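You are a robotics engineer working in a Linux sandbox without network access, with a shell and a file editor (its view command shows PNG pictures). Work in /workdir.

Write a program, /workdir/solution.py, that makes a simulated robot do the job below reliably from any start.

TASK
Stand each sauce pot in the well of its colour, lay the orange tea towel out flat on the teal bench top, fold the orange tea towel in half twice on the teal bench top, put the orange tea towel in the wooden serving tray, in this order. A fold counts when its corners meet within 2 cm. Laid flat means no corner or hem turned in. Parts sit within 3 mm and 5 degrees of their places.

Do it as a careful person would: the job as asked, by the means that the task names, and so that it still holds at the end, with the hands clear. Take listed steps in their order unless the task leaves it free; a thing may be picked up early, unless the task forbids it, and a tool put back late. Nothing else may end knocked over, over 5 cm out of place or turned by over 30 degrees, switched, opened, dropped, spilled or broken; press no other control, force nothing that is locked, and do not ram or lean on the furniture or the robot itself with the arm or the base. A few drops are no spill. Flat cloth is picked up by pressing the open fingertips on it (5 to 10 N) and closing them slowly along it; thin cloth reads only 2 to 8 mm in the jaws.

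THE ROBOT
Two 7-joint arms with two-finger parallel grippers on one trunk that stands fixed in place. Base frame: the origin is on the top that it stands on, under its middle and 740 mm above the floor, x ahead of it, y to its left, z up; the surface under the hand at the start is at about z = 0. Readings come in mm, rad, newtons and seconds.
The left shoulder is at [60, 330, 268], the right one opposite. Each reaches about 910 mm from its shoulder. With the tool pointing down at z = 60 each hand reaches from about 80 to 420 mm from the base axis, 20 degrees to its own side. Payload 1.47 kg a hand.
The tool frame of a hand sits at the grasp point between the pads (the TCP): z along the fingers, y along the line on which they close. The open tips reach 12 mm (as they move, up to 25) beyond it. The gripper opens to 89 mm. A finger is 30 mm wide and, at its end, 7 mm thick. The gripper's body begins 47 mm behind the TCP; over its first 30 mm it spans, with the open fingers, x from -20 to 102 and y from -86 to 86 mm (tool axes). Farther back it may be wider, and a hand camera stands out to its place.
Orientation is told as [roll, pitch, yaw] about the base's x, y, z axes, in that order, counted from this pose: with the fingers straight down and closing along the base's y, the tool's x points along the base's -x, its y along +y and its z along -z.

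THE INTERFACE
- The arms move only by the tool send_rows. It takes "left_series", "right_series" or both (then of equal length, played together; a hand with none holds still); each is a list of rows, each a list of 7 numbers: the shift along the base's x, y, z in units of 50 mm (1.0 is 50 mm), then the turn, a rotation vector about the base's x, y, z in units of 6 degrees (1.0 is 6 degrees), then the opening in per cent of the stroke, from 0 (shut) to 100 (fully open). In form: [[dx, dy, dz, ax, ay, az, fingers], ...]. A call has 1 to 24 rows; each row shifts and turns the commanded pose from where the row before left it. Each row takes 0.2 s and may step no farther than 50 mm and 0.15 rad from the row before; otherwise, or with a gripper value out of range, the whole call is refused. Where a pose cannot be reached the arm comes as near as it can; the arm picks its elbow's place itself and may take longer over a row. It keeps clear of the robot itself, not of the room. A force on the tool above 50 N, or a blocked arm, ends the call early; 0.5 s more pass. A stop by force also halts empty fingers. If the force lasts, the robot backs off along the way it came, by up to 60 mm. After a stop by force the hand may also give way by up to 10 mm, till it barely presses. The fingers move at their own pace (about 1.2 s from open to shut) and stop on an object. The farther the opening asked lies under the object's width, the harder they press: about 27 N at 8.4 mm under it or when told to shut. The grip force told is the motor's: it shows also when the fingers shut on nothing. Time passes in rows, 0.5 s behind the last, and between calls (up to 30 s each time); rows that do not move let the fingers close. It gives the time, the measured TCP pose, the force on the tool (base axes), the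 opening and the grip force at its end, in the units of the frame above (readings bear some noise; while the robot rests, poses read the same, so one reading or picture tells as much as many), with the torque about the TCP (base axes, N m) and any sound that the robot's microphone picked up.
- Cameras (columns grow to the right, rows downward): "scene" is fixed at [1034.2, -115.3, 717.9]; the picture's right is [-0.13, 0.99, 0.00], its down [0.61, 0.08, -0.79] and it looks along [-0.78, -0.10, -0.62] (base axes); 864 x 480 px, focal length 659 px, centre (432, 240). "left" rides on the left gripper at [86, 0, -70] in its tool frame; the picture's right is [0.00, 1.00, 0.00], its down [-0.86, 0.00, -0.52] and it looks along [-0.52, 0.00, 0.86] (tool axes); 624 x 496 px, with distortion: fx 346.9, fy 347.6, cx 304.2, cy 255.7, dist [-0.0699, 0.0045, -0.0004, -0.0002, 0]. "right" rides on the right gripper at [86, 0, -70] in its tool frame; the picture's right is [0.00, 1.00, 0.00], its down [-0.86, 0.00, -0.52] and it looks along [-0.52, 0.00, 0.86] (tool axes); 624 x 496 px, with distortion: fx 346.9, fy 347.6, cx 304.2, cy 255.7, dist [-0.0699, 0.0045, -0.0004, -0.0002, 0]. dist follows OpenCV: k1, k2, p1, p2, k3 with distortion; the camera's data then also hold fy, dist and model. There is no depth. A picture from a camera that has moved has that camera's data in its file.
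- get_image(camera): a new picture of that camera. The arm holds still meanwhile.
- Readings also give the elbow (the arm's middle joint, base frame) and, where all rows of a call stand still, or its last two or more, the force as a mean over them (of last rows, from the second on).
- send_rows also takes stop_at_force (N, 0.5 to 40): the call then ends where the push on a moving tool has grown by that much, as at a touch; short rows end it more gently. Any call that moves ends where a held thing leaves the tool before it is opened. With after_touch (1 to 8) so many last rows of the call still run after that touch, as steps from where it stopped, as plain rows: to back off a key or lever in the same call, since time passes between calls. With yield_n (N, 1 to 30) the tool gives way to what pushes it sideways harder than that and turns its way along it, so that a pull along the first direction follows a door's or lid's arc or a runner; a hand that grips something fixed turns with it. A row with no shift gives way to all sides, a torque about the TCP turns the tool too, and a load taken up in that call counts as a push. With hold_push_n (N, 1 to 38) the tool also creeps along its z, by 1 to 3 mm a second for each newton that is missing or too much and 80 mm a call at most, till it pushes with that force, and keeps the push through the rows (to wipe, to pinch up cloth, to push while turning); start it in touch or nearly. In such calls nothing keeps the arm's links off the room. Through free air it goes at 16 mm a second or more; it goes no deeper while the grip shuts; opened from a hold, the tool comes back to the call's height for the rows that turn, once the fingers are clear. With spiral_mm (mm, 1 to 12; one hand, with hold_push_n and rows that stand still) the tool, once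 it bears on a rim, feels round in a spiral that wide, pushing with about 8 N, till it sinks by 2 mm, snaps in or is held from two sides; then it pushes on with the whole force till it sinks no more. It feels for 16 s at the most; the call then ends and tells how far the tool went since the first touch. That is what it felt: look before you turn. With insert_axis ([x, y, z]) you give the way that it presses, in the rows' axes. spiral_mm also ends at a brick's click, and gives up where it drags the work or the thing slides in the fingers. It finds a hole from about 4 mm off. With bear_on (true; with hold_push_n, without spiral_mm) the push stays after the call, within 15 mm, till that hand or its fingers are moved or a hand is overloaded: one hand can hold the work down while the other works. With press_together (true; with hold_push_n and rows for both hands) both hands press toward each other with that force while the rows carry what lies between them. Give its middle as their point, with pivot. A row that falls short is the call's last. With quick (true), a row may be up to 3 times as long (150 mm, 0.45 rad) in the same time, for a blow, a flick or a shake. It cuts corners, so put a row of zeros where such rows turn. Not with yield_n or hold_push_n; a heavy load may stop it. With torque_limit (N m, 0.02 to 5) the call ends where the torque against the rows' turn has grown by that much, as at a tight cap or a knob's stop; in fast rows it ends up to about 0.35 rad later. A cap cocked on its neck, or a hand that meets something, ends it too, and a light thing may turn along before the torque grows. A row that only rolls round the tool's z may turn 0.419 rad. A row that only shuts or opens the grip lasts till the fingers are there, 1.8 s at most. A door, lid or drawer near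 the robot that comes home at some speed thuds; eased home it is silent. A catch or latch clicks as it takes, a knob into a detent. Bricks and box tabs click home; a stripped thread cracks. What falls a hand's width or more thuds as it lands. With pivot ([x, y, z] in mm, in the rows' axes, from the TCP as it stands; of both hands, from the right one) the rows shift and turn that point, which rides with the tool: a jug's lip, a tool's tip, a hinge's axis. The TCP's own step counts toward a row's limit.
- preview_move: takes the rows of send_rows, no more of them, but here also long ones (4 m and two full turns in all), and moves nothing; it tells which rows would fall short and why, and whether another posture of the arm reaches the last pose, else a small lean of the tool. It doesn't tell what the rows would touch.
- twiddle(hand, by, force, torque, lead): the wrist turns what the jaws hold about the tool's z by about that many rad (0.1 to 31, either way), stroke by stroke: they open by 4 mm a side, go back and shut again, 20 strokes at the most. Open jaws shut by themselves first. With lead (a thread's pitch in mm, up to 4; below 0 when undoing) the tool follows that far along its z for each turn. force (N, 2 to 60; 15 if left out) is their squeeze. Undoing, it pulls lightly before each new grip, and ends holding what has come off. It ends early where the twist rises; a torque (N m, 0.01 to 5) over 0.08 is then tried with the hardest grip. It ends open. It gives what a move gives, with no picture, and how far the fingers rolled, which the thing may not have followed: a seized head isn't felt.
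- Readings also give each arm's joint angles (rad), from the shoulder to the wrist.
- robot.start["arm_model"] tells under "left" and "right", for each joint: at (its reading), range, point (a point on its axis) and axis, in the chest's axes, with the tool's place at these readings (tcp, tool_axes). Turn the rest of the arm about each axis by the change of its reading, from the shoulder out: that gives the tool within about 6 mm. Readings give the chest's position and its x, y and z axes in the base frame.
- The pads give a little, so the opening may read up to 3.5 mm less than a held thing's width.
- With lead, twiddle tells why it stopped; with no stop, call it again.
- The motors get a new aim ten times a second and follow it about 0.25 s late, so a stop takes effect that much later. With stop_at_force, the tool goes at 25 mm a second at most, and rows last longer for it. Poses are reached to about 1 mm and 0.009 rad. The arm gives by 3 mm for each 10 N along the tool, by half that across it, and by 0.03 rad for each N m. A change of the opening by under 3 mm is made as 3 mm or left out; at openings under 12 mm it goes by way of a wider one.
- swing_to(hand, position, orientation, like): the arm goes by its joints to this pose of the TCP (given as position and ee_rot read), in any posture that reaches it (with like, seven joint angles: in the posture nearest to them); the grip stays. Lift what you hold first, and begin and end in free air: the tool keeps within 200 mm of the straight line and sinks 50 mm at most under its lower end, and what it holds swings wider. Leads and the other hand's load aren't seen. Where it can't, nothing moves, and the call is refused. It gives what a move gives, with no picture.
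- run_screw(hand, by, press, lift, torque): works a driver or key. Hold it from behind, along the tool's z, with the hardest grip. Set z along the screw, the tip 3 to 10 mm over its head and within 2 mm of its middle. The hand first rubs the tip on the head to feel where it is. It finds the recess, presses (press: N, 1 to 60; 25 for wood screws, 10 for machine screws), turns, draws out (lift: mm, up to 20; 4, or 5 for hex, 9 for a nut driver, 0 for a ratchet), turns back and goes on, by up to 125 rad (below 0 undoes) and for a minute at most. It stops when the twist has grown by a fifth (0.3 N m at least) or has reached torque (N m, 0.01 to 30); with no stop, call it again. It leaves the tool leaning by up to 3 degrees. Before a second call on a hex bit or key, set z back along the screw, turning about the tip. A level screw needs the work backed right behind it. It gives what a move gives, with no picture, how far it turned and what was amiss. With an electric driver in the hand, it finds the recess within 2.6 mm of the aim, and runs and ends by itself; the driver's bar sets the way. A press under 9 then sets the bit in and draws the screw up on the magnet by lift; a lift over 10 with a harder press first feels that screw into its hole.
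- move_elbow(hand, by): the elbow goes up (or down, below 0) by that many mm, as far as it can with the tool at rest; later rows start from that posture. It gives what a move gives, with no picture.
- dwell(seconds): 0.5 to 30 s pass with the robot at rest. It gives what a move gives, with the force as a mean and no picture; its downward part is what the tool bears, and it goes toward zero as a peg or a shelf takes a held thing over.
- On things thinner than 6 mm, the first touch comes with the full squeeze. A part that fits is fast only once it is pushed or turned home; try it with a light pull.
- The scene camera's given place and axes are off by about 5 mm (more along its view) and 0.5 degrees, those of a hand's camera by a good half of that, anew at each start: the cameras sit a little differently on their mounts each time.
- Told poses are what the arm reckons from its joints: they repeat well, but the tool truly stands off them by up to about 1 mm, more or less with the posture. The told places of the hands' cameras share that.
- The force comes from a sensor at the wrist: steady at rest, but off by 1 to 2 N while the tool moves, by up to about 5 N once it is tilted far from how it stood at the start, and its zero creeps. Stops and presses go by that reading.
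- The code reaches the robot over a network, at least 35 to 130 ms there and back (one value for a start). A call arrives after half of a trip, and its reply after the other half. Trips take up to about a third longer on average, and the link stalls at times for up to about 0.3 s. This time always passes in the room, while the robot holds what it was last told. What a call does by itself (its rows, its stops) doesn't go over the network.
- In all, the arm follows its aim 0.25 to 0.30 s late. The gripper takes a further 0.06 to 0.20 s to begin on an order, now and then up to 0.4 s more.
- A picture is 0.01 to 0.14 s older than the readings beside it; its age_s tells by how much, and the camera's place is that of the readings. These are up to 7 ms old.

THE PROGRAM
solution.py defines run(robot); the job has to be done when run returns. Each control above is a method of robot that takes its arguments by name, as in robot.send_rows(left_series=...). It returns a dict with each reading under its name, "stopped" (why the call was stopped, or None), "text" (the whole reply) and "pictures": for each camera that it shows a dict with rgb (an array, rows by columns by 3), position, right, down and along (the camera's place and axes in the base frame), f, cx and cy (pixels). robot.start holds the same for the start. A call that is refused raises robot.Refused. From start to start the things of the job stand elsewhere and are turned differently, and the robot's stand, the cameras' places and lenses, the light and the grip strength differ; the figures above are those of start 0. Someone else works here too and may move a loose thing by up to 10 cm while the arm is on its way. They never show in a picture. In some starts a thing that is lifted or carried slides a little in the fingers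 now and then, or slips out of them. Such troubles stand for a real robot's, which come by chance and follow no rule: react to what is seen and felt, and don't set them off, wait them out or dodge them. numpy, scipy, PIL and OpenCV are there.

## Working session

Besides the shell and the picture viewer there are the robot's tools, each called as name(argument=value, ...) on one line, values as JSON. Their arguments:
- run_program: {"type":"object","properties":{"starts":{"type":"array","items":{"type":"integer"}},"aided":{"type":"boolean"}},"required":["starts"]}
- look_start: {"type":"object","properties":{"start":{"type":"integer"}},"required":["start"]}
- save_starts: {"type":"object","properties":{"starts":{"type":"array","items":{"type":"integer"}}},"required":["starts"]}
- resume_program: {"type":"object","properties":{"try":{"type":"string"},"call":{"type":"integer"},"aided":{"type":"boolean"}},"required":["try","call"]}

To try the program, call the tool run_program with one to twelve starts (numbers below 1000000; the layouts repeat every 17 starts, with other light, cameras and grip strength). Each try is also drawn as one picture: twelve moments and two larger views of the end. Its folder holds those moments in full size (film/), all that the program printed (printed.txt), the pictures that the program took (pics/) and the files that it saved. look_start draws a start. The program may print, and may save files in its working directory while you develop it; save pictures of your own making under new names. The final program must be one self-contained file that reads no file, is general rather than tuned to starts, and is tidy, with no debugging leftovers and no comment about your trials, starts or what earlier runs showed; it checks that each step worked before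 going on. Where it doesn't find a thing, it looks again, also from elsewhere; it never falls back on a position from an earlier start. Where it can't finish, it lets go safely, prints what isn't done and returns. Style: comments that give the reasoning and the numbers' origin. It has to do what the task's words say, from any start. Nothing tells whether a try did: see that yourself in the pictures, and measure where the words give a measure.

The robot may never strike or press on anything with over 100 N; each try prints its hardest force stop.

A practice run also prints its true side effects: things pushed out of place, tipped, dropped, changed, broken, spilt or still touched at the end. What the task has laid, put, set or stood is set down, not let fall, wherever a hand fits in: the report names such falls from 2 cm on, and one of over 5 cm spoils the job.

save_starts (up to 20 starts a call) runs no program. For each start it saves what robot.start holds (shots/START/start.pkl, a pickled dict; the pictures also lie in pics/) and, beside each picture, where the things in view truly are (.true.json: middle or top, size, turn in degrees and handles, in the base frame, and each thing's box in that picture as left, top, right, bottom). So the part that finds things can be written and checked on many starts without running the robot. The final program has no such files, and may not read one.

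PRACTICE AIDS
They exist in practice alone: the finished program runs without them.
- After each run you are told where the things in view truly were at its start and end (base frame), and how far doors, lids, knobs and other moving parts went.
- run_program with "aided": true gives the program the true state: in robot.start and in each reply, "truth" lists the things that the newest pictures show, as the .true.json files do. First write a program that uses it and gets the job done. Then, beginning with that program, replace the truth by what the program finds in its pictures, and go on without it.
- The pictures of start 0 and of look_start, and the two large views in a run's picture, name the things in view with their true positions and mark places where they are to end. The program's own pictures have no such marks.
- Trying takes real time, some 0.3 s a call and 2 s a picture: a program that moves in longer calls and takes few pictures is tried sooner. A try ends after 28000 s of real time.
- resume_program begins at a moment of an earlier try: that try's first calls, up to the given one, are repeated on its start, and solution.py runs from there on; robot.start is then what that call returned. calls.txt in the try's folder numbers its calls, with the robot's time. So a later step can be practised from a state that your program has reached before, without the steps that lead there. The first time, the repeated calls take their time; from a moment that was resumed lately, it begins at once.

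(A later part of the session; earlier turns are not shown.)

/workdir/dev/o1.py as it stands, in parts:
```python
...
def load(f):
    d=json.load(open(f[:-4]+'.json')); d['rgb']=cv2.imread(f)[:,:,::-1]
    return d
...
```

```bash
cd /workdir; sed -n 1,260p dev/p4_towel.py
```

```text
# ------------------------------------------------------------ handling cloth

AHEAD = np.array([1.0, 0.0])
EDGE_GAP, HEM_IN, END_IN = 40.0, 14.0, 21.0
SLOPE = 1.15   # mm along the bench for each mm down while laying: the cloth stays taut


class ClothHands(PotJob):
    """Pinching, lifting and laying. The lead hand is the one on the towel's side of
    the bench, the aid is the other. Places are those of the fingertips."""

    def choose_sides(self):
        if not self.heap:
            self.survey()
        if not self.heap:
            raise GiveUp("the towel was not found")
        self.lead = "right" if self.heap[0][1] < self.tray.middle[1] else "left"
        self.aid = other(self.lead)
        self.side = np.array([0.0, np.sign(self.shoulder[self.lead][1])])
        self.yaw = heading(-self.side)   # both hands close across the towel's length
        self.last_seen, self.heap = np.array(self.heap[0][:2]), []
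        self.areas = {way: self.work_area(way) for way in (1, -1)}
        self.middle = (self.areas[1] + self.areas[-1]) / 2

    def tips(self, hand):
        pose = self.pose(hand)
        return pose.p + tip_length(self.opening(hand)) * pose.axes[:, 2]

    def tips_at(self, hand, place, yaw, gap=0.0, most=40):
        """The pose with the fingertips there that leans least, from or toward the shoulder."""
        outward = direction(self.bearing(hand, place))
        for lean in sorted(range(-most, most + 1, 4), key=abs):
            pose = Pose.leaning(np.zeros(3), yaw, lean * outward)
            pose = pose.to(place - tip_length(gap) * pose.axes[:, 2])
            if self.in_reach(hand, pose):
                return pose
        return None

    def lay_path(self, middle, way):
        """Where a long hem's middle goes to lay the towel round `middle`; `way` is 1 for
        a drag away from the robot and -1 for one toward it."""
        end = middle + way * (SHORT / 2 - 10) * AHEAD
        return [at(end - way * SLOPE * 260 * AHEAD, 265), at(end, 5)]

    def work_area(self, way):
        """The middle of the best place for the flat towel: well inside the bench, clear
        of the tray and the arms' feet, and in easy reach of both hands."""
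        def cramp(middle):
            flat = rectangle(middle, 0, np.array([SHORT, LONG]))
            start = self.lay_path(middle, way)[0][:2]
            swept = np.concatenate([np.linspace(p - LONG / 2 * self.side, p + LONG / 2 * self.side, 9)
                                    for p in np.linspace(start, middle + way * SHORT / 2 * AHEAD, 5)])
            margins = (depth_in(self.bench, flat).min() - 15, self.room_at(at(swept, 5)),
                       depth_in(self.bench, start + way * 20 * AHEAD),
                       depth_in(self.bench, middle + 260 * self.side) + 20)
            return sum(max(0.0, 55 - m) ** 2 for m in margins) / 60

        def strain(middle):
            goals = [(hand, point + at(s * self.side, 0)) for point in self.lay_path(middle, way)
                     for hand, s in ((self.aid, -178), (self.lead, 178), (self.lead, 235))]
            goals += [(hand, at(middle + s * self.side + x * AHEAD, 5)) for x in (-130, 130)
                      for hand, s in ((self.aid, -190), (self.lead, 190))]
            goals += [(self.lead, at(middle - 215 * self.side, 500)), (self.lead, at(middle - 70 * AHEAD, 5))]
            poses = [self.tips_at(hand, place, self.yaw) for hand, place in goals]
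            return sum(100 if p is None else np.linalg.norm(p.lean) / (2 if p.p[2] < 100 else 8) for p in poses)

        places = [p for p in self.bench_places(15.0) if p[0] > 240 and -30 < p @ self.side < 520
                  and depth_in(self.bench, p) > SHORT / 2]
        costs = np.array([cramp(p) for p in places])
        best, least = None, np.inf
        for k in np.argsort(costs):
            if costs[k] >= least:
                break
            total = costs[k] + strain(places[k])
            best, least = (places[k], total) if total < least else (best, least)
        if best is None:
            raise GiveUp("no room was found to spread the towel")
        LOG("area", way, best, least, cramp(best))
        return best

    def go(self, paths, step=48.0, **options):
        """Moves fingertips through way points, given for each hand as (place, yaw)."""
        here = {h: np.r_[self.tips(h), self.pose(h).yaw] for h in paths}
        poses = {h: [] for h in paths}
        for goals in zip(*paths.values()):
            there = {h: np.r_[p, here[h][3] + wrap(yaw - here[h][3])] for h, (p, yaw) in zip(paths, goals)}
            # The lean that keeps a pose in reach changes along the way.
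            count = int(max(dist(here[h], there[h]) for h in paths) / 100) + 1
            for h in paths:
                poses[h] += [self.tips_at(h, x[:3], x[3], self.gap[h]) for x in np.linspace(here[h], there[h], count + 1)[1:]]
            here = there
        if any(p is None for path in poses.values() for p in path):
            LOG("   UNREACHABLE", [(h, [p for p, _ in path]) for h, path in paths.items()])
            return False
        return not self.move(poses, step, **options) and all(self.off(h, poses[h][-1]) < 15 for h in poses)

    def has_cloth(self, hand):
        return self.gap[hand] == 0 and self.opening(hand) > 1.2   # one layer reads 2.5 mm

    def stand_off(self, hand):
        """Takes an empty hand just out of the towel's space, toward its own side."""
        outward = self.side if hand == self.lead else -self.side
        place = at((360, self.last_seen[1]) + 370 * outward, 230)
        if (self.tips(hand) - place)[:2] @ outward < -20:
            self.gap[hand] = EDGE_GAP
            goal = self.tips_at(hand, place, self.yaw, EDGE_GAP)
            if goal is None or not self.travel(hand, goal):
                self.park(hand)

    def see_from(self, hand, place, distance, yaw=180.0, z=2.0):
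        """The towel's outline from above that place; by default with the picture's long
        side along the towel's length."""
        self.gap[hand] = STROKE
        for turn, lean in itertools.product((0, 20, -20, 45, -45), (0, 12, -12, -24, -36)):
            twist = wrap(yaw + turn - self.bearing(hand, place) - 180)
            pose = self.viewpoint(hand, at(place, z), distance, twist, lean)
            if self.in_reach(hand, pose) and self.clearance(pose, STROKE) > 10 and self.travel(hand, pose):
                return self.outline_now(hand, z)
        return None

    def outline_now(self, hand, z=2.0):
        seen = Outline(self.look(hand), self.bench, self.tray, z)
        LOG("  pic", self.calls, hand, "t", self.now["time"], seen.found and (seen.area / LONG / SHORT, seen.box, seen.gaps, seen.free.mean()), TRUE(self, "towel"))
        return seen if seen.found else None

    def see_towel(self, distance=480.0):
        """The whole towel; it is looked for again if it is not, or only partly, in view."""
        seen = None
        for attempt in range(3):
            self.stand_off(self.aid)
            seen = self.see_from(self.lead, self.last_seen, distance + 30 * attempt)
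            if seen is not None:
                moved, self.last_seen = dist(seen.middle, self.last_seen), seen.middle
                if seen.free.mean() > 0.9 or moved < 25:
                    return seen
            elif attempt < 2:
                self.survey()
                self.choose_sides()
        if seen is None:
            raise GiveUp("the towel was not found")
        return seen

    def pinch_pose(self, hand, place, yaw, gap):
        """The hand just over flat cloth. It may lean a little, but only about the line on
        which it closes, so that both tips press alike."""
        for lean, turn in itertools.product((0, -7, 7, -14, 14, -21, 21), (0, 180)):
            pose = Pose(np.zeros(3), yaw + turn, (lean, 0))
            pose = pose.to(at(place, 8) - tip_length(gap) * pose.axes[:, 2])
            if self.in_reach(hand, pose) and self.clearance(pose, gap) > 3:
                return pose
        return None

    def hover(self, hand, place, yaw, gap):
        """Takes the hand to where its camera sees that place from close by, and looks."""
        self.gap[hand] = gap
        low = self.pinch_pose(hand, place, yaw, gap)
        if low is None:
            LOG("   no pinch pose", hand, place, yaw)
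            return None
        for height in (130, 100, 70):
            pose = low.moved(-height * low.axes[:, 2])
            if self.in_reach(hand, pose) and self.travel(hand, pose):
                return self.outline_now(hand)
        return None

    def pinch(self, hand, place, yaw, gap, thick=False):
        """Presses the open tips on the cloth with 7 N and closes them slowly along it.
        A heap is felt for first. Tells whether there is cloth in the jaws."""
        self.gap[hand] = gap
        pose = self.pinch_pose(hand, place, yaw, gap)
        if pose is None or not self.travel(hand, pose.moved((80 if thick else 45) * UP)):
            return False
        if thick:
            self.move({hand: pose.moved(35 * UP)}, 25.0)
            self.move({hand: pose}, 6.0, stop_at_force=6.0)
        else:
            self.move({hand: pose}, 20.0)
        gaps = np.r_[[gap] * 5, np.linspace(gap, 0, 5)[1:]]
        self.send({hand: [[0.0] * 6 + [100 * g / STROKE] for g in gaps.tolist()]}, hold_push_n=7.0)
        self.gap[hand] = 0.0
        LOG("  pinch", hand, place, pose.yaw, pose.lean[0], "->", self.tips(hand), self.opening(hand), self.now["time"])
        if not self.has_cloth(hand):
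            self.release([hand])
        return self.has_cloth(hand)

    def release(self, hands, slide=(0.0, 0.0), gap=32.0):
        """Opens the fingers, strokes the pinched ridge out along `slide`, and lifts."""
        self.grip(dict.fromkeys(hands, gap))
        if np.any(slide):
            self.move({h: self.pose(h).moved(at(slide, 0)) for h in hands}, 16.0)
        self.move({h: self.pose(h).moved(-75 * self.pose(h).axes[:, 2]) for h in hands}, 40.0)

    def drop_all(self):
        """Lowers whatever cloth the hands hold to the bench, and lets it go."""
        hands = [h for h in HANDS if self.gap[h] == 0]
        if hands:
            self.go({h: [(at(self.tips(h), 25), self.pose(h).yaw)] for h in hands}, 30.0)
            self.last_seen = np.mean([self.tips(h)[:2] for h in hands], axis=0)
            self.release(hands, gap=60.0)


# ------------------------------------------------------ laying the towel flat

def hem_pinch(corner, toward):
    """Where to pinch a corner by the hem that runs toward the given place, and that hem's
    direction and outward normal. One finger stands beside the hem and the other on the
    cloth, so that only a narrow strip is gathered."""
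    k = int(np.argmax(np.array(corner.sides) @ (toward - corner.place)))
    hem = corner.sides[k]
    inward = left_of(hem) * (1 - 2 * k)
    return corner.place + END_IN * hem + HEM_IN * inward, hem, -inward


def corner_flaw(corner, toward):
    """Near 0 for a square corner with straight sides, one of which runs toward the place."""
    skew = min(abs(wrap(heading(side) - heading(toward - corner.place))) for side in corner.sides)
    return abs(corner.angle - 90) / 20 + max(0.0, corner.crooked - 1.5) / 2 + skew / 20


class Flatten(ClothHands):
    """Lifted by the two corners of a long hem, the towel hangs flat and can be laid
    flat. In a heap these corners are not to be seen, so gravity finds them: the end
    that trails last is a corner, the end that trails last from a corner is the opposite
    one, and when the towel is laid from these two the other two stick out."""

    def is_flat(self, seen):
        size = seen.box[2]
        return (seen.area > 0.965 * LONG * SHORT and np.abs(size - (LONG, SHORT)).max() < 14
                and seen.gaps.max() < 12)

    def trail(self, start, top, end, low):
        """The lead hand lifts what it holds over `start` and lays it out toward `end`."""
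        here = self.tips(self.lead)
        return (self.go({self.lead: [(at(here, 60), self.pose(self.lead).yaw)]}, 30.0)
                and self.has_cloth(self.lead)
                and self.go({self.lead: [(at((here[:2] + start) / 2, top * 0.8), self.yaw), (at(start, top), self.yaw)]})
                and self.has_cloth(self.lead)
                and self.go({self.lead: [(at(end, low), self.yaw)]}, 35.0) and self.has_cloth(self.lead))

    def draw_out(self, seen):
        """Takes the heap by its thickest part and trails it toward the aid's side."""
        middle = self.middle + 25 * AHEAD
        cells = seen.cells[::15]
        depth = np.linalg.norm(cells[:, None] - seen.points[::4], axis=2).min(axis=1)
        order = np.argsort(-depth + self.chance.uniform(0, 15, len(depth)))
        spots = (p for p in cells[order] if self.pinch_pose(self.lead, p, self.yaw, 50.0))
        spot = next(spots, None)
        if spot is None:
            raise GiveUp("the towel lies out of reach")
        if self.pinch(self.lead, spot, self.yaw, 50.0, thick=True):
            self.last_seen = middle - 200 * self.side
            self.stand_off(self.aid)
            self.trail(middle + 250 * self.side, 450, middle - 190 * self.side, 70)
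            self.drop_all()
            self.last_seen = middle

    def take_end(self, hand, seen, way):
        """Pinches the towel across the end that lies farthest along `way`."""
```

```bash
cd /workdir; sed -n 260,490p dev/p4_towel.py; cat dev/dbg.py dev/e4.py dev/e5.py
```

```text
        """Pinches the towel across the end that lies farthest along `way`."""
        for close in (False, True):
            end, spot, plain = seen.tip(way)
            yaw = heading(unit(spot - end) * (1 if hand == self.lead else -1))
            yaw = self.yaw + np.clip(wrap(yaw - self.yaw), -50, 50)
            LOG("  end", hand, end, spot, plain)
            if not close:
                seen = self.hover(hand, spot, yaw, 50.0)
                if seen is None:
                    return False
        return plain and self.pinch(hand, spot, yaw, 50.0, thick=True)

    def take_corner(self, hand, corner, toward):
        """Pinches a corner by its hem. Returns how the hem's outward side lies to the
        hand's yaw (1 for its left, -1 for its right), or 0 if it was not taken."""
        for close in (False, True):
            spot, hem, outward = hem_pinch(corner, toward)
            yaw = heading(hem if hand == self.lead else -hem)
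            if not close:
                seen = self.hover(hand, spot, yaw, EDGE_GAP)
                near = [c for c in (seen.corners if seen else []) if dist(c.place, corner.place) < 25]
                if near:
                    corner = min(near, key=lambda c: dist(c.place, corner.place))
                elif seen is None or np.linalg.norm(seen.points - corner.place, axis=1).min() > 15:
                    return 0
        LOG("  corner", hand, corner.place, corner.angle, corner.crooked, bool(near))
        if not self.pinch(hand, spot, yaw, EDGE_GAP):
            return 0
        return int(np.sign(outward @ direction(yaw + 90)))

    def spread(self, way):
        """Lifts the towel with both hands, draws it taut between them and lays it down
        with a drag along `way`. Returns the distance between the hands, or 0."""
        middle = self.areas[way]
        held = {h: self.tips(h) for h in HANDS}
        span = np.clip(dist(*(p[:2] for p in held.values())) - 15, 215, 330)
        offset = {self.aid: -178.0, self.lead: span - 178.0}
        if not (self.go({h: [(at(p, max(p[2], 50)), self.pose(h).yaw)] for h, p in held.items()}, 25.0)
                and all(map(self.has_cloth, HANDS))
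                and self.go({h: [(at(middle + offset[h] * self.side, 300), self.yaw)] for h in HANDS}, 35.0)
                and all(map(self.has_cloth, HANDS))):
            return 0
        self.go({self.lead: [(at(middle + 270 * self.side, 300), self.yaw)]}, 10.0, stop_at_force=3.0)
        span = (self.tips(self.lead) - self.tips(self.aid))[:2] @ self.side - 4
        offset[self.lead] = span - 178.0
        LOG("  span", span, way, [self.opening(h) for h in HANDS], self.now["time"])
        DEBUG_LOOK(self)
        self.go({self.lead: [(at(middle + offset[self.lead] * self.side, 300), self.yaw)]})
        start, end = self.lay_path(middle, way)
        self.last_seen = middle
        for points, step in (([start], 35.0), (np.linspace(start, end, 4)[1:], 28.0)):
            if not (self.go({h: [(p + at(offset[h] * self.side, 0), self.yaw) for p in points] for h in HANDS}, step)
                    and all(map(self.has_cloth, HANDS))):
                return 0
        return span

    def lay_by_hem(self, outward):
        """Lays the towel with the pinched strips' free edges leading, so that they can be
        stroked out flat."""
        way = int(np.sign(outward * direction(self.yaw + 90)[0]))
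        if self.spread(way):
            self.release(HANDS, 45 * way * AHEAD)

    def long_hem(self, seen):
        """The two corners, the lead's first, that look most like the ends of a long hem."""
        pairs = []
        for a, b in itertools.permutations(seen.corners, 2):
            length = dist(a.place, b.place)
            if 300 < length < LONG + 20 and unit(a.place - b.place) @ self.side > 0.5:
                (p, e, m), (q, f, n) = hem_pinch(a, b.place), hem_pinch(b, a.place)
                if (m @ n > 0 and self.pinch_pose(self.lead, p, heading(e), EDGE_GAP)
                        and self.pinch_pose(self.aid, q, heading(-f), EDGE_GAP)):
                    pairs.append((corner_flaw(a, b.place) + corner_flaw(b, a.place) + abs(length - LONG) / 25, a, b))
        LOG("  pairs", [(c, a.place, b.place) for c, a, b in pairs])
        # The more of the towel lies open, the surer it is that its corners are real ones.
        limit = 2.0 + 12 * max(0.0, seen.area / (LONG * SHORT) - 0.5)
        return min((p for p in pairs if p[0] < limit), key=lambda p: p[0], default=None)

    def by_opposite_corners(self, seen):
        """From a towel with a corner at the lead's end to one laid from a long hem."""
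        middle = self.middle + 15 * AHEAD
        if not self.take_end(self.lead, seen, self.side):
            return
        self.last_seen = middle - 200 * self.side
        self.stand_off(self.aid)
        if not self.trail(middle - 215 * self.side, 500, middle + 170 * self.side, 165):
            return
        seen = self.see_from(self.aid, middle - 130 * self.side, 300.0, self.yaw + 45 * -self.side[1])
        if seen is None or not self.take_end(self.aid, seen, -self.side):
            return
        way = -1
        for _ in range(2):
            span = self.spread(way)
            if not span:
                return
            self.release([self.lead], 30 * way * AHEAD, 45.0)
            held = self.tips(self.aid)[:2]
            seen = self.see_from(self.lead, self.last_seen + 30 * self.side, 460.0)
            options = [(corner_flaw(c, held) + abs(dist(c.place, held) - 372) / 30, c)
                       for c in (seen.corners if seen else [])
                       if 270 < dist(c.place, held) < LONG and abs(c.place[0] - held[0]) > 90]
            LOG("  options", [(f, c.place) for f, c in options])
            if not options:
                return
            outward = self.take_corner(self.lead, min(options, key=lambda o: o[0])[1], held)
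            if outward:
                self.lay_by_hem(outward)
            return

    def lay_flat(self):
        drawn = False
        for _ in range(14):
            seen = self.see_towel()
            if self.is_flat(seen):
                return seen
            pair = self.long_hem(seen)
            LOG("FLATTEN", "hem" if pair else "opposite" if drawn else "draw", self.now["time"])
            if pair:
                _, a, b = pair
                outward = self.take_corner(self.lead, a, b.place)
                if outward and self.take_corner(self.aid, b, a.place):
                    self.lay_by_hem(outward)
            elif drawn:
                self.by_opposite_corners(seen)
            else:
                self.draw_out(seen)
            drawn = not (pair or drawn)
            self.drop_all()
            DEBUG_LIMIT(self)
        raise GiveUp("the towel could not be laid flat")


# ------------------------------------------------- folding and putting it away

class TowelJob(Flatten):
    """A fold is made from its crease: pinched there and lifted, the two halves hang side
    by side, and they stay so when the towel is laid down with a drag."""

    def __init__(self, robot):
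        super().__init__(robot)
        self.chance = np.random.default_rng(0)   # so that a repeated try differs a little

    def fold_lengthwise(self, seen):
        middle, yaw, size = seen.box
        along = direction(yaw) * np.sign(direction(yaw) @ self.side)
        for hand, sign in ((self.lead, 1), (self.aid, -1)):
            rim = seen.points[(seen.points - middle) @ along * sign > size[0] / 2 - 60]
            across = (rim - middle) @ left_of(along)
            spot = middle + sign * (size[0] / 2 - 18) * along + (across.min() + across.max()) / 2 * left_of(along)
            if not self.pinch(hand, spot, heading(-along), EDGE_GAP):
                return False
        held = {h: (self.tips(h), self.pose(h).yaw) for h in HANDS}
        goal = self.middle
        way = left_of(along) * -np.sign(left_of(along)[0])
        if not (self.go({h: [(at(p, 165), y)] for h, (p, y) in held.items()}, 25.0) and all(map(self.has_cloth, HANDS))):
            return False
        DEBUG_LOOK(self)
        end = ((goal - middle) @ way + 67) * way
        if not self.go({h: [(at(p[:2] + end - 170 * way, 150), y), (at(p[:2] + end - 150 * way, 125), y),
                            (at(p[:2] + end, 7), y)] for h, (p, y) in held.items()}, 16.0):
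            return False
        self.release(HANDS, 45 * way)
        self.last_seen = middle + end - 67 * way
        return True

    def fold_across(self, seen):
        middle, yaw, size = seen.box
        way = -direction(yaw) * np.sign(direction(yaw) @ self.side)
        hand = self.lead
        if not self.pinch(hand, middle, heading(way) + 90, 50.0):
            return False
        yaw = self.pose(hand).yaw
        if not (self.go({hand: [(at(middle, 235), yaw)]}, 25.0) and self.has_cloth(hand)):
            return False
        DEBUG_LOOK(self)
        if not self.go({hand: [(at(middle - 100 * way, 215), yaw), (at(middle - 80 * way, 190), yaw),
                               (at(middle + 140 * way, 9), yaw)]}, 16.0):
            return False
        self.release([hand], 45 * way, 36.0)
        self.last_seen, self.crease = middle + 45 * way, way
        return True

    def put_in_tray(self, seen):
        middle, yaw, size = seen.box
        out = direction(yaw) * np.sign(direction(yaw) @ self.crease)
        spot = middle + (size[0] / 2 - 20) * out
        plans = []
        for hand, sign, turn in itertools.product(HANDS, (-1, 1), (90, -90)):
            way = sign * direction(self.tray.yaw)
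            take = self.pinch_pose(hand, spot, heading(out) + turn, 50.0)
            yaw = take and take.yaw + heading(way) - heading(out)
            path = [at(self.tray.middle - 105 * way, 300), at(self.tray.middle - 112 * way, 205),
                    at(self.tray.middle + 88 * way, FLOOR_Z + 9)]
            poses = take and [self.tips_at(hand, p, yaw) for p in path]
            if poses and all(poses):
                cost = sum(np.linalg.norm(p.lean) for p in poses + [take]) + 12 * (sign > 0) + abs(self.twist(hand, poses[0]) - self.twist(hand, take)) / 20
                plans.append((cost, hand, take, yaw, path, way))
        if not plans:
            raise GiveUp("no hand reaches both the towel and the tray")
        _, hand, take, yaw, path, way = min(plans, key=lambda p: p[0])
        LOG("TRAY", hand, spot, take.yaw, yaw, way, _)
        self.park(other(hand))
        if not self.pinch(hand, spot, take.yaw, 50.0):
            return False
        self.go({hand: [(at(spot - 60 * out, 110), take.yaw), (at(spot - 90 * out, 300), take.yaw)]}, 25.0)
        DEBUG_LOOK(self)
        self.travel(hand, self.tips_at(hand, path[0], yaw), 30.0)
        self.go({hand: [(p, yaw) for p in path[1:]]}, 14.0)
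        self.release([hand], gap=22.0)
        self.hand = hand
        return True

    def do_towel(self):
        self.choose_sides()
        seen = self.lay_flat()
        LOG("FOLD1", self.now["time"])
        self.fold_lengthwise(seen)
        self.drop_all()
        seen = self.see_towel()
        LOG("FOLD2", self.now["time"])
        self.fold_across(seen)
        self.drop_all()
        seen = self.see_towel(380.0)
        self.put_in_tray(seen)
        self.drop_all()
        self.look_at(self.hand, at(self.tray.middle, 10), 380.0)
        LOG("END", self.now["time"], TRUE(self, "towel"))

import time as _time, traceback as _tb
np.set_printoptions(precision=2, suppress=True, linewidth=200)
def _f(x):
    if isinstance(x, (float, np.floating)): return '%.3g' % x if abs(x) < 100 else '%.0f' % x
    if isinstance(x, np.ndarray):
        m = np.abs(x).max() if x.size else 0
        return str(np.round(x.astype(float), 2).tolist() if m < 5 else np.round(x.astype(float), 1).tolist() if m < 100 else np.round(x).astype(int).tolist()).replace(' ', '')
    if isinstance(x, (tuple, list)): return '(' + ' '.join(map(_f, x)) + ')'
    if isinstance(x, dict): return '{' + ' '.join(_f(np.array(v) if isinstance(v, list) else v) for v in x.values()) + '}'
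    return str(x)
def LOG(*a):
    with open('log.txt', 'a') as f: print(*map(_f, a), file=f)
def truth(a, name):
    r = [x for x in a.now.get('truth') or [] if name in x['name']]
    return r[0] if r else None
def TRUE(a, name):
    t = truth(a, {'red': 'chilli', 'white': 'garlic', 'green': 'mint', 'yellow': 'mango'}.get(name, name))
    return t and {k: v for k, v in t.items() if k in (('own_corners', 'lies_open', 'top_z') if name == 'towel' else ('centre', 'tilt'))}
def DEBUG_LOOK(a):
    if a.aided: a.look('scene'); LOG('  scene', a.calls, TRUE(a, 'towel'))
def DEBUG_LIMIT(a):
    if a.now['time'] > T_LIMIT: raise GiveUp('time')
T_LIMIT = 420
class Dbg(TowelJob):
    calls = 0
    def note(self, reply):
        self.calls += 1
        if reply.get('stopped') and 'as was asked' not in reply['stopped']: LOG('   STOP', self.calls, reply['stopped'][:110])
        for h in HANDS:
            if reply.get(h + '_elbow', [0])[0] < -100: LOG('   ELBOW', self.calls, h, np.array(reply[h + '_elbow']))
        return super().note(reply)
    def reaches(self, paths):
        self.calls += 1
        r = super().reaches(paths)
        if not r: LOG('   short', self.calls, [(h, p[-1].p, p[-1].yaw, p[-1].lean) for h, p in paths.items()])
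        return r
    def travel(self, hand, goal, *a, **k):
        r = super().travel(hand, goal, *a, **k)
        if not r: LOG('   no travel', self.calls, hand, self.pose(hand).p, goal.p, goal.yaw, goal.lean)
        return r
    def move(self, paths, step=48.0, **o):
        r = super().move(paths, step, **o)
        for h, p in paths.items():
            g = p if isinstance(p, Pose) else p[-1]
            if not r and self.off(h, g) > 8: LOG('   OFF', self.calls, h, self.pose(h).p, g.p, g.yaw, g.lean)
        return r
def main(robot, *steps):
    j = Dbg(robot); j.aided = bool(robot.start.get('truth'))
    try:
        for s in steps: s(j)
    except GiveUp as e: LOG('GIVEUP', e); print('GIVEUP', e)
    except Exception: LOG(_tb.format_exc()); print(_tb.format_exc()[-300:])
    j.drop_all() if hasattr(j, 'lead') else None
    for h in HANDS: j.park(h)
    LOG('done', j.now['time'], _time.process_time())
def run(robot):
    main(robot, Dbg.survey, Dbg.stand_pots, Dbg.do_towel)
def run(robot):
    def skip(j):
        j.pots = {}; j.well_colours = list(COLOURS)
        j.is_flat = lambda seen: seen.area > 0.72 * LONG * SHORT
    main(robot, Dbg.survey, skip, Dbg.do_towel)
```

```bash
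cd /workdir; cat dev/p1t_see.py; cat dev/mock.py; cat dev/tl.sh dev/pv.py
```

```text
# --------------------------------------------------------- finding the towel

LONG, SHORT = 398.0, 268.0   # the towel's sides, measured in pictures of it lying flat

# The sides point away from the corner; the cloth lies anticlockwise from the first.
Corner = namedtuple("Corner", "place sides angle crooked")


def disc(radius):
    return cv2.getStructuringElement(cv2.MORPH_ELLIPSE, (2 * radius + 1,) * 2)


def find_heap(views, bench, tray):
    """The crumpled towel as two posts to keep off, a wide low and a narrow high one."""
    grid = Grid(bench.min(axis=0), bench.max(axis=0), 4.0)
    orange = (grid.share(views, "orange", 25.0) > 0.3) & (depth_in(tray.footprint, grid.xy) < -10)
    points = outline(ndimage.binary_opening(ndimage.binary_closing(orange, iterations=3), iterations=2))
    if len(points) < 40:
        return []
    middle, radius = cv2.minEnclosingCircle(grid.place(points[:, ::-1]).astype(np.float32))
    return [(*middle, 0.9 * radius, 0, 40), (*middle, 0.5 * radius, 0, 90)]


class Outline:
    """The towel's outline on a level plane, from one picture: a point every 2 mm,
    anticlockwise. `free` tells where bare bench shows just outside it, so that it is
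    the cloth's edge there and not the edge of something that hides the cloth."""

    def __init__(self, view, bench, tray, z=2.0):
        self.view = view
        grid = Grid(bench.min(axis=0), bench.max(axis=0), 1.5)
        allowed = depth_in(bench, grid.xy) > 0
        if tray is not None:
            # Wood is close to the towel's colour, so all that the tray hides is left out.
            foot, eye = tray.footprint, view.origin
            tops = eye[:2] + (foot - eye[:2]) * eye[2] / (eye[2] - WALL_Z)
            allowed &= depth_in(cv2.convexHull(np.r_[foot, tops].astype(np.float32))[:, 0], grid.xy) < -6
        orange, cloth = (((view.sample(view.mask[m], at(grid.xy, z)) > 0.5) & allowed).astype(np.uint8)
                         for m in ("orange", "cloth"))
        # The pale stripes count only beside orange: the arms have nearly their colour.
        orange = cv2.morphologyEx(orange, cv2.MORPH_OPEN, np.ones((2, 2), np.uint8)) & orange
        mask = cv2.morphologyEx(orange, cv2.MORPH_CLOSE, disc(6)) | cloth & cv2.dilate(orange, disc(7))
        mask = cv2.morphologyEx(mask, cv2.MORPH_CLOSE, disc(2))
        border = outline(cv2.morphologyEx(mask, cv2.MORPH_OPEN, disc(2)))
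        self.found = len(border) > 60
        if not self.found:
            return
        self.cells = grid.xy[cv2.fillPoly(np.zeros_like(mask), [border], 1) > 0]
        self.area = len(self.cells) * grid.cell ** 2
        self.middle = self.cells.mean(axis=0)
        points = ndimage.gaussian_filter1d(grid.place(border[:, ::-1]), 1.0, axis=0, mode="wrap")
        if cv2.contourArea(points.astype(np.float32), oriented=True) < 0:
            points = points[::-1]
        run = np.cumsum(np.linalg.norm(points - np.roll(points, 1, axis=0), axis=1))
        even = np.arange(0.0, run[-1], 2.0)
        points = np.stack([np.interp(even, run, c, period=run[-1]) for c in points.T], axis=1)
        along = np.roll(points, -2, axis=0) - np.roll(points, 2, axis=0)
        outward = -left_of(along) / np.maximum(np.linalg.norm(along, axis=1, keepdims=True), 1e-6)
        self.points = points + grid.cell / 2 * outward   # the border ran through the cells' middles
        teal = view.sample(view.mask["teal"], at(self.points + 6 * outward, z))
        self.free = ndimage.uniform_filter1d(teal, 7, mode="wrap") > 0.35

    @cached_property
    def corners(self):
        """Where the outline turns outward by 35 degrees or more within 30 mm either way."""
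        points, count = self.points, len(self.points)
        ahead, behind = (np.roll(points, k, axis=0) - points for k in (-15, 15))
        angles = np.degrees(np.arctan2(*behind.T[::-1]) - np.arctan2(*ahead.T[::-1])) % 360
        sharpest = ndimage.minimum_filter1d(angles, 25, mode="wrap")
        corners = []
        for i in np.nonzero((angles == sharpest) & (angles < 145))[0]:
            if self.free[(i + np.arange(-18, 19)) % count].mean() < 0.85:
                continue
            lines, crooked = [], 0.0
            for sign in (1, -1):
                part = points[(i + sign * np.arange(3, 26)) % count]
                side = np.linalg.svd(part - part.mean(axis=0))[2][0]
                lines.append((part.mean(axis=0), side * np.sign(side @ (part[-1] - part[0]))))
                crooked += float(np.std(part @ left_of(side)))
            (p, a), (q, b) = lines
            meet = p + a * np.linalg.lstsq(np.c_[a, -b], q - p, rcond=None)[0][0]
            corners.append(Corner(meet if dist(meet, points[i]) < 12 else points[i], (a, b),
                                  (heading(b) - heading(a)) % 360, crooked))
        return corners

    @cached_property
    def box(self):
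        """The tightest rectangle round it: middle, direction of the long side, size."""
        middle, size, yaw = cv2.minAreaRect(self.points.astype(np.float32))
        return np.array(middle), yaw + 90 * (size[0] < size[1]), np.array(sorted(size, reverse=True))

    @cached_property
    def gaps(self):
        """How far the cloth stays from each corner of that rectangle."""
        return np.linalg.norm(rectangle(*self.box)[:, None] - self.points, axis=2).min(axis=1)

    def tip(self, way):
        """The end that lies farthest along `way`: its place, the middle of the cloth
        35 mm in from it, and whether it is in plain view."""
        i = (self.points @ way).argmax()
        far = np.linalg.norm(self.cells - self.points[i], axis=1)
        ring = self.cells[np.abs(far - 35) < 6]
        plain = self.free[(i + np.arange(-10, 11)) % len(self.free)].mean() > 0.7
        return self.points[i], ring.mean(axis=0) if len(ring) else self.points[i], plain
"""Crude kinematic stand-in for the robot: only for catching programming errors."""
import sys, pickle, json, numpy as np, cv2, runpy, os
from scipy.spatial.transform import Rotation as Rot
G = runpy.run_path('/workdir/solution.py'); View=G['View']; at=G['at']; direction=G['direction']; rectangle=G['rectangle']
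R0=np.diag([-1.,1,-1])
COL={'red':(195,85,77),'white':(238,238,228),'green':(108,160,95),'yellow':(220,183,80)}
class Cloth:
    def __init__(s,c,k):
        s.n=(16,11); U=np.stack(np.meshgrid(np.linspace(-199,199,16),np.linspace(-134,134,11),indexing='ij'),-1).reshape(-1,2); s.U=U
        a=k*1.1; W=U@direction([a*57,a*57+90]); s.X=at(c+np.c_[50*np.sin(W[:,0]/70)+.1*W[:,1],90*np.sin(W[:,1]/90)+.1*W[:,0]],1.)
        s.D=np.linalg.norm(U[:,None]-U,axis=2); s.I,s.J=np.nonzero(np.triu(s.D<40,1)); s.L=s.D[s.I,s.J]; s.pin={}
    def step(s,tips):
        if not s.pin and s.X[:,2].max()<3: return
        X=s.X; N=len(X)
        for _ in range(8):
            X[:,2]=np.maximum(X[:,2]-12,1)
            for it in range(8):
                d=X[s.J]-X[s.I]; l=np.linalg.norm(d,axis=1)+1e-6; e=(l-s.L)/l; air=(X[s.I,2]>3)|(X[s.J,2]>3); c=(np.where(e>0,e,np.maximum(e,-1)*.5*air))[:,None]*d*.22
                w=np.where(X[:,2]>3,1,.5)
                for k in range(3): X[:,k]+=w*(np.bincount(s.I,c[:,k],N)-np.bincount(s.J,c[:,k],N))
                for h,(i,o) in s.pin.items():
                    d=X-tips[h]; l=np.linalg.norm(d,axis=1)+1e-6; X[:]=tips[h]+d*np.minimum(1,s.D[i]/l)[:,None]
                for h,(i,o) in s.pin.items(): X[i]=tips[h]
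                X[:,2]=np.maximum(X[:,2],1)
    def taut(s,tips):
        return len(s.pin)==2 and np.linalg.norm(tips['left']-tips['right'])>s.D[s.pin['left'][0],s.pin['right'][0]]
class Robot:
    class Refused(Exception): pass
    def __init__(s,k):
        s.start=pickle.load(open(f'/workdir/shots/{k}/start.pkl','rb')); s.t=0; s.calls=0
        T={x['name']:x for x in json.load(open(f'/workdir/shots/{k}/pics/000_scene.true.json'))['things']}
        s.p={h:np.array(s.start[h+'_position']) for h in('left','right')}; s.R={h:R0.copy() for h in s.p}; s.g={h:89. for h in s.p}
        s.pots={c:at(T[n+' sauce pot']['centre'],0) for c,n in zip(COL,('chilli','garlic','mint','mango'))}
        s.tray=G['Tray'](T['serving tray']['top'][:2],T['serving tray']['yaw']+90); s.held={}
        s.bench=rectangle(np.array(T.get('teal bench top',{'top':[180,50]})['top'][:2]),0,np.array([690,1290]))
        s.cloth=Cloth(np.array(T['orange tea towel']['centre'][:2]),k)
    def reply(s,stopped=None):
        r={'stopped':stopped,'text':'every row is in reach','time':s.t,'pictures':{},'truth':[{'name':'towel','own_corners':s.cloth.X[[0,10,165,175]].round().tolist()}]}; s.calls+=1
        for h in s.p:
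            y=330 if h=='left' else -330
            tw=G['wrap'](G['Pose'].of(s.p[h],s.R[h]).yaw-G['heading'](s.p[h][:2]-[60,y])-180)
            r.update({h+'_position':s.p[h].round(1).tolist(),h+'_ee_rot':Rot.from_matrix(s.R[h]@R0).as_euler('xyz').tolist(),h+'_opening':s.g[h],h+'_contact_force':[0,0,0],h+'_mean force':[0,0,0],h+'_gripper_force':0,h+'_elbow':[60,y,560],h+'_joint angles':[0]*6+[np.radians(tw)*np.sign(y)]})
        return r
    def send_rows(s,left_series=None,right_series=None,**k):
        json.dumps([left_series,right_series,k])
        if left_series and right_series: assert len(left_series)==len(right_series)
        for n in range(len(left_series or right_series)):
            for h,rows in (('left',left_series),('right',right_series)):
                if rows is None: continue
                assert 1<=len(rows)<=24
                r=rows[n]
                q=3 if k.get('quick') else 1
                assert np.linalg.norm(r[:3])<=q and np.radians(6*np.linalg.norm(r[3:6]))<=.15*q and 0<=r[6]<=100,r
                s.p[h]=s.p[h]+50*np.array(r[:3]); s.R[h]=Rot.from_rotvec(6*np.array(r[3:6]),degrees=True).as_matrix()@s.R[h]
                g=r[6]*.89
                if g>36: s.held.pop(h,None)
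                elif h not in s.held:
                    for c,p in s.pots.items():
                        if np.linalg.norm(p+[0,0,56]-s.p[h])<15: s.held[h]=(c,s.R[h].T@(p-s.p[h]))
                tip=s.p[h]+25*s.R[h][:,2]
                if g>10: s.cloth.pin.pop(h,None)
                elif g<1 and s.g[h]>5 and h not in s.held:
                    d=np.linalg.norm(s.cloth.X-tip,axis=1)
                    if d.min()<28: s.cloth.pin[h]=(d.argmin(),0)
                s.g[h]=33. if h in s.held else max(g,3.*(h in s.cloth.pin))
                if h in s.held: s.pots[s.held[h][0]]=s.p[h]+s.R[h]@s.held[h][1]
            tips={h:s.p[h]+25*s.R[h][:,2] for h in s.p}; s.cloth.step(tips)
            if k.get('stop_at_force')==3 and s.cloth.taut(tips): return s.reply('as was asked')
            if np.linalg.norm(s.p['left']-s.p['right'])<190: print('hands close',s.calls,s.p)
        s.t+=.2*len(left_series or right_series)+.6
        return s.reply()
    def preview_move(s,left_series=None,right_series=None,**k):
        if len(left_series or right_series)>24: print('long preview'); raise s.Refused()
        return s.reply()
    def dwell(s,seconds): return s.reply()
    def swing_to(s,hand,position,orientation,like=None):
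        s.p[hand]=np.array(position); s.R[hand]=Rot.from_euler('xyz',orientation).as_matrix()@R0; return s.reply()
    def get_image(s,camera):
        p=dict(s.start['pictures'][camera])
        if camera!='scene':
            R=s.R[camera]; p.update(position=s.p[camera]+R@[86,0,-70],right=R@[0,1,0],down=R@[-.8556,0,-.5176],along=R@[-.5176,0,.8556])
        v=View(p); im=np.zeros_like(p['rgb']); im[:]=(110,120,60)
        def poly(P,c,dense=False):
            if dense: P=np.concatenate([np.linspace(a,b,40) for a,b in zip(P,np.roll(P,-1,0))])
            u=v.project(P); u=u[u[:,0]>-9000]
            if len(u)>2: cv2.fillPoly(im,[cv2.convexHull((u*16).astype(np.int32))],c,cv2.LINE_AA,4)
        poly(at(s.bench,0),(88,130,130),True); poly(at(s.tray.footprint,5),(120,97,68),True)
        poly(at(rectangle(s.tray.middle,s.tray.yaw,np.array([240,194])),16),(163,131,93),True); C=direction(np.arange(0,360,10.))
        X=s.cloth.X.reshape(16,11,3)
        for i in range(15):
            for j in range(10): poly(X[i:i+2,j:j+2].reshape(4,3),(190,118,70))
        for c,w in zip(COL,s.tray.wells): poly(at(w+23*C,24),COL[c]); poly(at(w+19*C,24),(120,97,68))
        for c,q in sorted(s.pots.items(),key=lambda i:-np.linalg.norm(i[1]-v.origin)): poly(np.r_[at(q[:2]+17.3*C,max(q[2],24*(q[2]>3))),at(q[:2]+17.3*C,q[2]+60)],COL[c])
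        p['rgb']=im; cv2.imwrite('%03d.jpg'%s.calls,im[:,:,::-1]); r=s.reply(); r['pictures']={camera:p}; return r
os.makedirs('/tmp/mock',exist_ok=True); os.chdir('/tmp/mock')
for k in sys.argv[1:]:
    os.system('rm -f /tmp/mock/*')
    r=Robot(int(k)); G['run'](r); print(k,'t=%.0f'%r.t,r.calls,[round(float(np.linalg.norm(r.pots[c][:2]-w)),1) for c,w in zip(COL,r.tray.wells)])
# towel log without truth
sed -n '/^area 1/,$p' runs/$1/log.txt | grep -vE "^(survey|  pairs|  scene|   ELBOW|left_|right_|   now|  end|area)" | sed -E 's/\{[^{}]*\]\] /{/' | sed -E 's/ \(\[[^)]*\)//' | cut -c1-${2:-120}
"""pv.py out cols cell run filter... : towel pictures of a run, in order (filter: far = overview only)"""
import sys,glob,re; sys.path.insert(0,'/workdir/dev')
from o1 import *
def files(run):
    log=open(f'/workdir/runs/{run}/log.txt').read()
    n=len(re.findall(r'^  pic ',log,re.M))
    F=sorted(f for f in glob.glob(f'/workdir/runs/{run}/pics/*.png') if 'scene' not in f and '/000_' not in f)
    return F
if __name__=='__main__':
    out,cols,cell=sys.argv[1],int(sys.argv[2]),float(sys.argv[3]); ims=[]
    for spec in sys.argv[4:]:
        run,lo,*hi=spec.split(':'); hi=int(hi[0]) if hi else 9999
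        for f in files(run):
            k=int(f.split('/')[-1].split('_')[0]); d=json.load(open(f[:-4]+'.json'))
            if int(lo)<=k<=hi and d['position'][2]>(0 if hi-int(lo)<3 else 290): ims.append(draw(f,cell))
    mont(out,ims,cols)
```

View /workdir/v/lay.png

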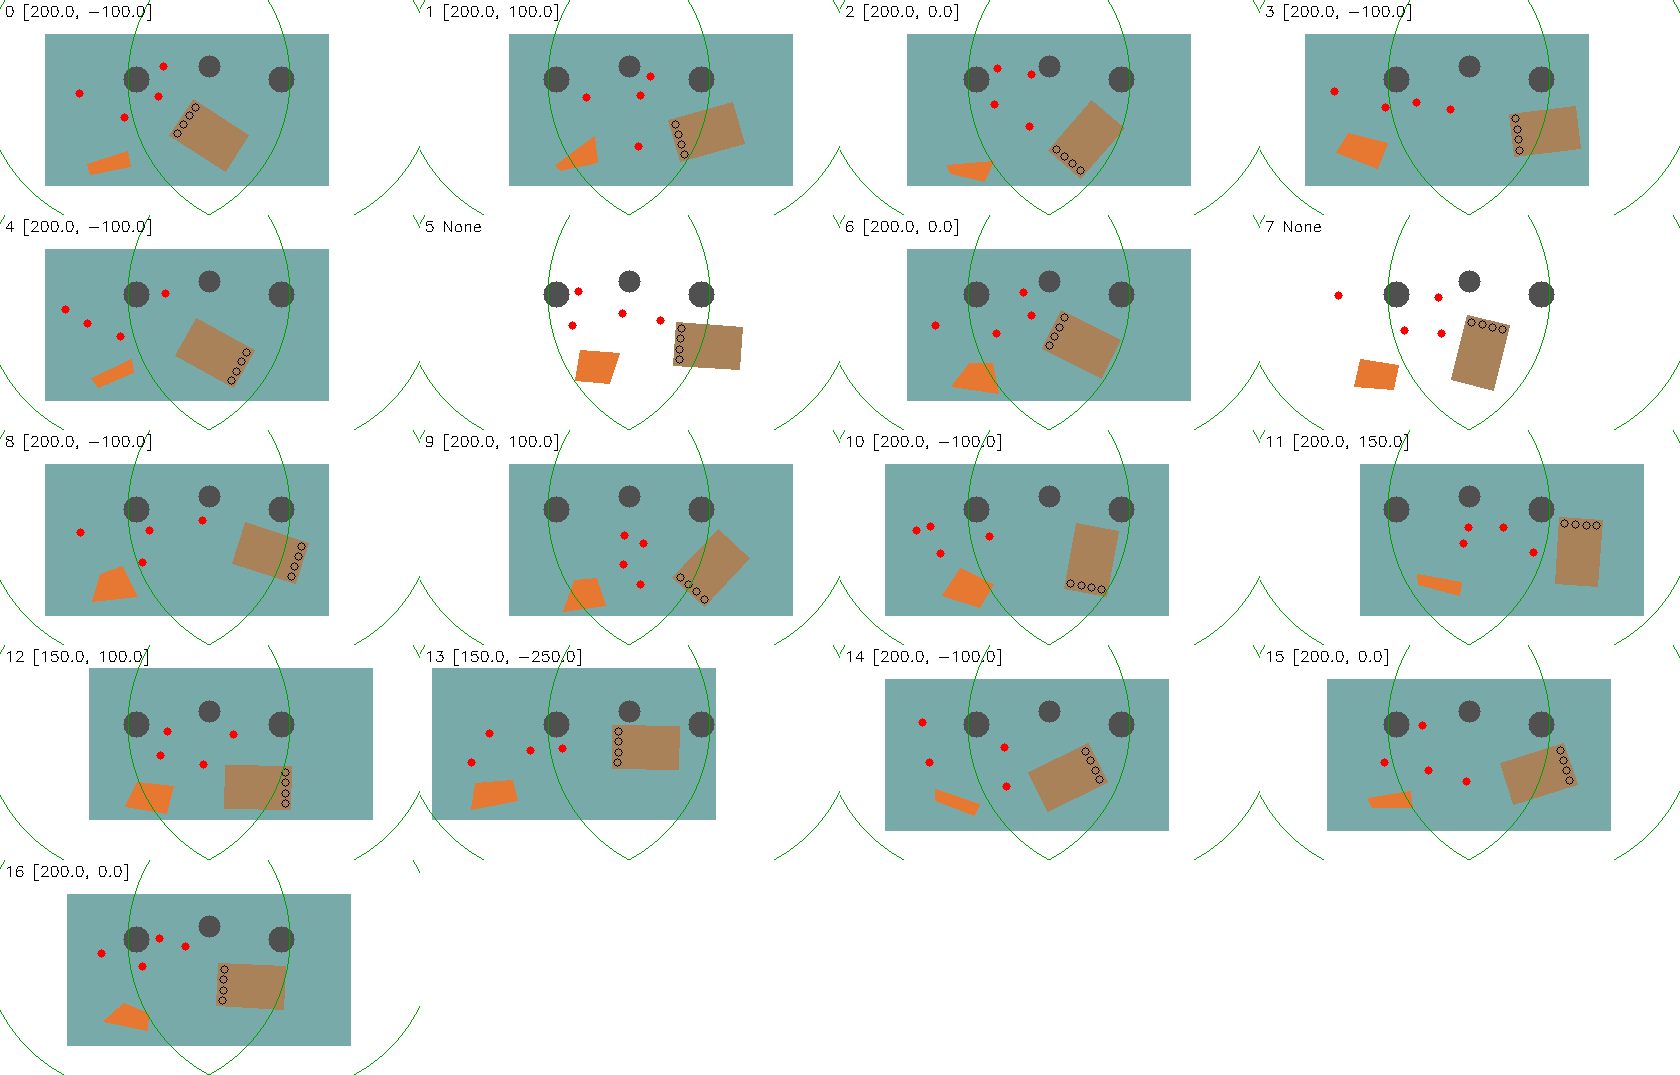

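```bash
cd /workdir; python3 -c "
import pickle,numpy as np
np.set_printoptions(precision=2,suppress=True)
s=pickle.load(open('shots/13/start.pkl','rb'))
for h in ('left','right'):
  m=s['arm_model'][h]; print(np.degrees(m['range']).round()); 
print(s['arm_model'].keys(), m.keys())
"; for r in runs/014*; do echo $r $(grep -E "^area" $r/log.txt | tr '\n' ' '); done; cat dev/o1.py; ls -la --time-style=full-iso runs/014_start3 | head -20
```

```text
[[-175.  175.]
 [-116.  118.]
 [-175.  175.]
 [  -3.  181.]
 [-175.  175.]
 [ -95.  178.]
 [-175.  175.]]
[[-175.  175.]
 [-116.  118.]
 [-175.  175.]
 [  -3.  181.]
 [-175.  175.]
 [ -95.  178.]
 [-175.  175.]]
dict_keys(['left', 'right']) dict_keys(['at', 'range', 'point', 'axis', 'slides', 'tcp', 'tool_axes'])
runs/014_start0 area 1 [343,-441] 5.8 1.8 area -1 [328,-426] 2.12 0.118
runs/014_start11 area 1 [347,-9] 5.02 0.0212 area -1 [347,-9] 5.73 0.725
runs/014_start12 area 1 [317,-256] 35.8 30.3 area -1 [302,-271] 22.9 12.9
runs/014_start13 area 1 [321,-405] 23.4 23.4 area -1 [306,-435] 6.82 4.82
runs/014_start15 area 1 [346,-356] 0.577 0.577 area -1 [331,-296] 0 0
runs/014_start2 area 1 [346,-307] 0.541 0.541 area -1 [331,-292] 0 0
runs/014_start3 area 1 [343,-407] 1.26 1.26 area -1 [343,-287] 0.216 0.216
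runs/014_start5 area 1 [302,-48] 12 3.02 area -1 [302,-213] 24.3 4.33
import sys, json, numpy as np, cv2, time
sys.path.insert(0,'/workdir/dev'); from mont import mont
exec(''.join(open('/workdir/dev/'+f).read() for f in ('p0_core.py','p1_see.py','p1t_see.py')))
def load(f):
    d=json.load(open(f[:-4]+'.json')); d['rgb']=cv2.imread(f)[:,:,::-1]
    return d
def draw(f, cell=1.3, half=(220,290), bench=rectangle(np.array([200.,-100]),0,np.array([700,1400])), tray=None):
    v=View(load(f)); o=Outline(v,bench,tray)
    mid=o.box[0] if o.found else np.array([350,-300.])
    g=Grid(mid-half,mid+half,cell)
    im=(v.sample(v.colour,at(g.xy,2)).clip(0,1)*255).astype(np.uint8)[:,:,::-1].copy()
    px=lambda p:tuple(int(round(c)) for c in g.index(p)[::-1])
    if o.found:
        for p,fr in zip(o.points[::2],o.free[::2]):
            c,r=px(p)
            if 0<=r<im.shape[0] and 0<=c<im.shape[1]: im[r,c]=(0,255,0) if fr else (255,0,255)
        for c in o.corners:
            for s in c.sides: cv2.line(im,px(c.place),px(c.place+30*s),(255,0,0),1)
            cv2.putText(im,'%.0f/%.1f'%(c.angle,c.crooked),px(c.place),0,.35,(255,255,255),1)
        cv2.putText(im,'%.2f %s %s'%(o.area/LONG/SHORT,o.box[2].round(),o.gaps.round()),(30,28),0,0.4,(0,255,255),1)
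    for x in range(-200,800,100): cv2.putText(im,str(x),(0,int(g.index((x,0))[0])+4),0,.35,(255,255,255),1)
    for y in range(-900,900,100): cv2.putText(im,'|'+str(y),(int(g.index((0,y))[1])-2,im.shape[0]-4),0,.35,(255,255,255),1)
    cv2.putText(im,'/'.join([p for p in f.split('/') if p not in('runs','pics')])[:-4],(30,14),0,0.4,(0,255,255),1)
    return im
if __name__=='__main__':
    mont(sys.argv[1],[draw(f,cell=float(sys.argv[3])) for f in sys.argv[4:]],int(sys.argv[2]))
total 1600
drwxr-xr-x  4 agent agent    4096 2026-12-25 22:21:41.951201430 +0000 .
drwxr-xr-x 56 agent agent    4096 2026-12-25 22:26:39.027188088 +0000 ..
-rw-r--r--  1 agent agent    6182 1970-01-01 00:00:00.000000000 +0000 calls.txt
drwxr-xr-x  2 agent agent    4096 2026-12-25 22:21:41.867201433 +0000 film
-rw-r--r--  1 agent agent 1508151 1970-01-01 00:00:00.000000000 +0000 film.png
-rw-r--r--  1 agent agent    9275 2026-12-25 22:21:16.567202570 +0000 log.txt
drwxr-xr-x  2 agent agent    4096 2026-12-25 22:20:53.511203605 +0000 pics
-rw-r--r--  1 agent agent      12 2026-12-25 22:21:11.171202812 +0000 printed.txt
-rw-r--r--  1 agent agent   83717 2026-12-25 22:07:01.051377627 +0000 solution.py
```

```bash
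cd /workdir; cp -r dev dev_bak1; python3 -c "
import pickle,numpy as np
np.set_printoptions(precision=2,suppress=True)
s=pickle.load(open('shots/13/start.pkl','rb'))
m=s['arm_model']['right']
for k in m: print(k, np.array(m[k]))
"; cat dev/k1.py; sed -n 1,40p runs/015_start13/log.txt | cut -c1-200
```

```text
at [-1.48 -0.26 -0.06  2.16 -0.02  1.24  1.6 ]
range [[-3.05  3.05]
 [-2.02  2.06]
 [-3.05  3.05]
 [-0.05  3.16]
 [-3.05  3.05]
 [-1.66  3.11]
 [-3.05  3.05]]
point [[  60.  -330.     0. ]
 [  60.  -330.     0. ]
 [  53.5 -254.8  283.1]
 [  54.9 -305.5  296.6]
 [  66.4 -654.3  257.9]
 [  66.4 -654.3  257.9]
 [  69.1 -730.3  160.9]]
axis [[ 0.    0.    1.  ]
 [ 1.    0.09  0.  ]
 [-0.02  0.26  0.97]
 [ 1.    0.03  0.01]
 [ 0.03 -0.94 -0.33]
 [ 1.    0.04 -0.  ]
 [-0.   -0.   -1.  ]]
slides [False False False False False False False]
tcp [  69.  -730.3   11.1]
tool_axes [[-1. -0.  0.]
 [-0.  1. -0.]
 [-0. -0. -1.]]
def run(robot):
    import pickle
    a = Room(robot); h = 'right'; D = []
    def rec(tag):
        D.append((tag, {k: a.now[k] for k in ('time', 'right_joint angles', 'right_position', 'right_ee_rot', 'right_elbow', 'stopped')}))
    def P(r, b, z, tw=0, lean=(0, 0)): return Pose(at(np.array([60, -330]) + r * direction(b), z), b + 180 + tw, lean)
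    def mv(way, tag, n=4):
        rows = a.rows({h: way}, 40)[h]
        for k in range(0, len(rows), n):
            a.send({h: rows[k:k + n]}); rec(tag)
    a.swing('left', Pose((400, 500, 430), 200)); a.swing(h, P(400, 0, 250)); rec('swing')
    mv([P(400, b, 250) for b in (-20, -40, -60, -75)], 'sweep400')
    a.send({h: [[0.] * 6 + [100.]] * 15}); rec('still')
    mv([P(400, b, 250) for b in (-50, -25, 0, 25, 50)], 'back400')
    a.swing(h, P(330, 50, 250)); rec('swing')
    mv([P(330, b, 250) for b in (25, 0, -25, -50)], 'sweep330')
    mv([P(550, -50, 250)], 'out'); mv([P(350, -50, 250)], 'in')
    a.swing(h, P(350, -50, 250)); rec('swing same')
    mv([P(350, -50, 250, 120)], 'twist'); mv([P(350, -50, 250, -120)], 'twist')
    a.swing(h, P(500, 0, 200)); rec('swing')
    mv([P(500, b, 200) for b in (-25, -50, -75)], 'sweep500')
    mv([P(360, -75, 200)], 'in')
    a.swing(h, Pose((350, -150, 300), 90)); rec('swing')
    mv([Pose((400, -650, 300), 90), Pose((400, -150, 300), 90), Pose((380, -600, 150), 90)], 'line')
    a.swing(h, P(250, 0, 250, 0, (30, 0))); rec('swing')
    mv([P(250, b, 250, 0, (30, 0)) for b in (-25, -50, -70)], 'leansweep')
    mv([P(400, -70, 250, 0, (0, 30)), P(400, -70, 250, 0, (0, -20))], 'sidelean')
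    a.swing(h, P(400, 50, 250)); rec('swing')
    mv([P(400, b, 250) for b in (25, 0, -25, -50, -75)], 'sweep long', 24)
    pickle.dump(D, open('k.pkl', 'wb'))sed: can't read runs/015_start13/log.txt: No such file or directory
```

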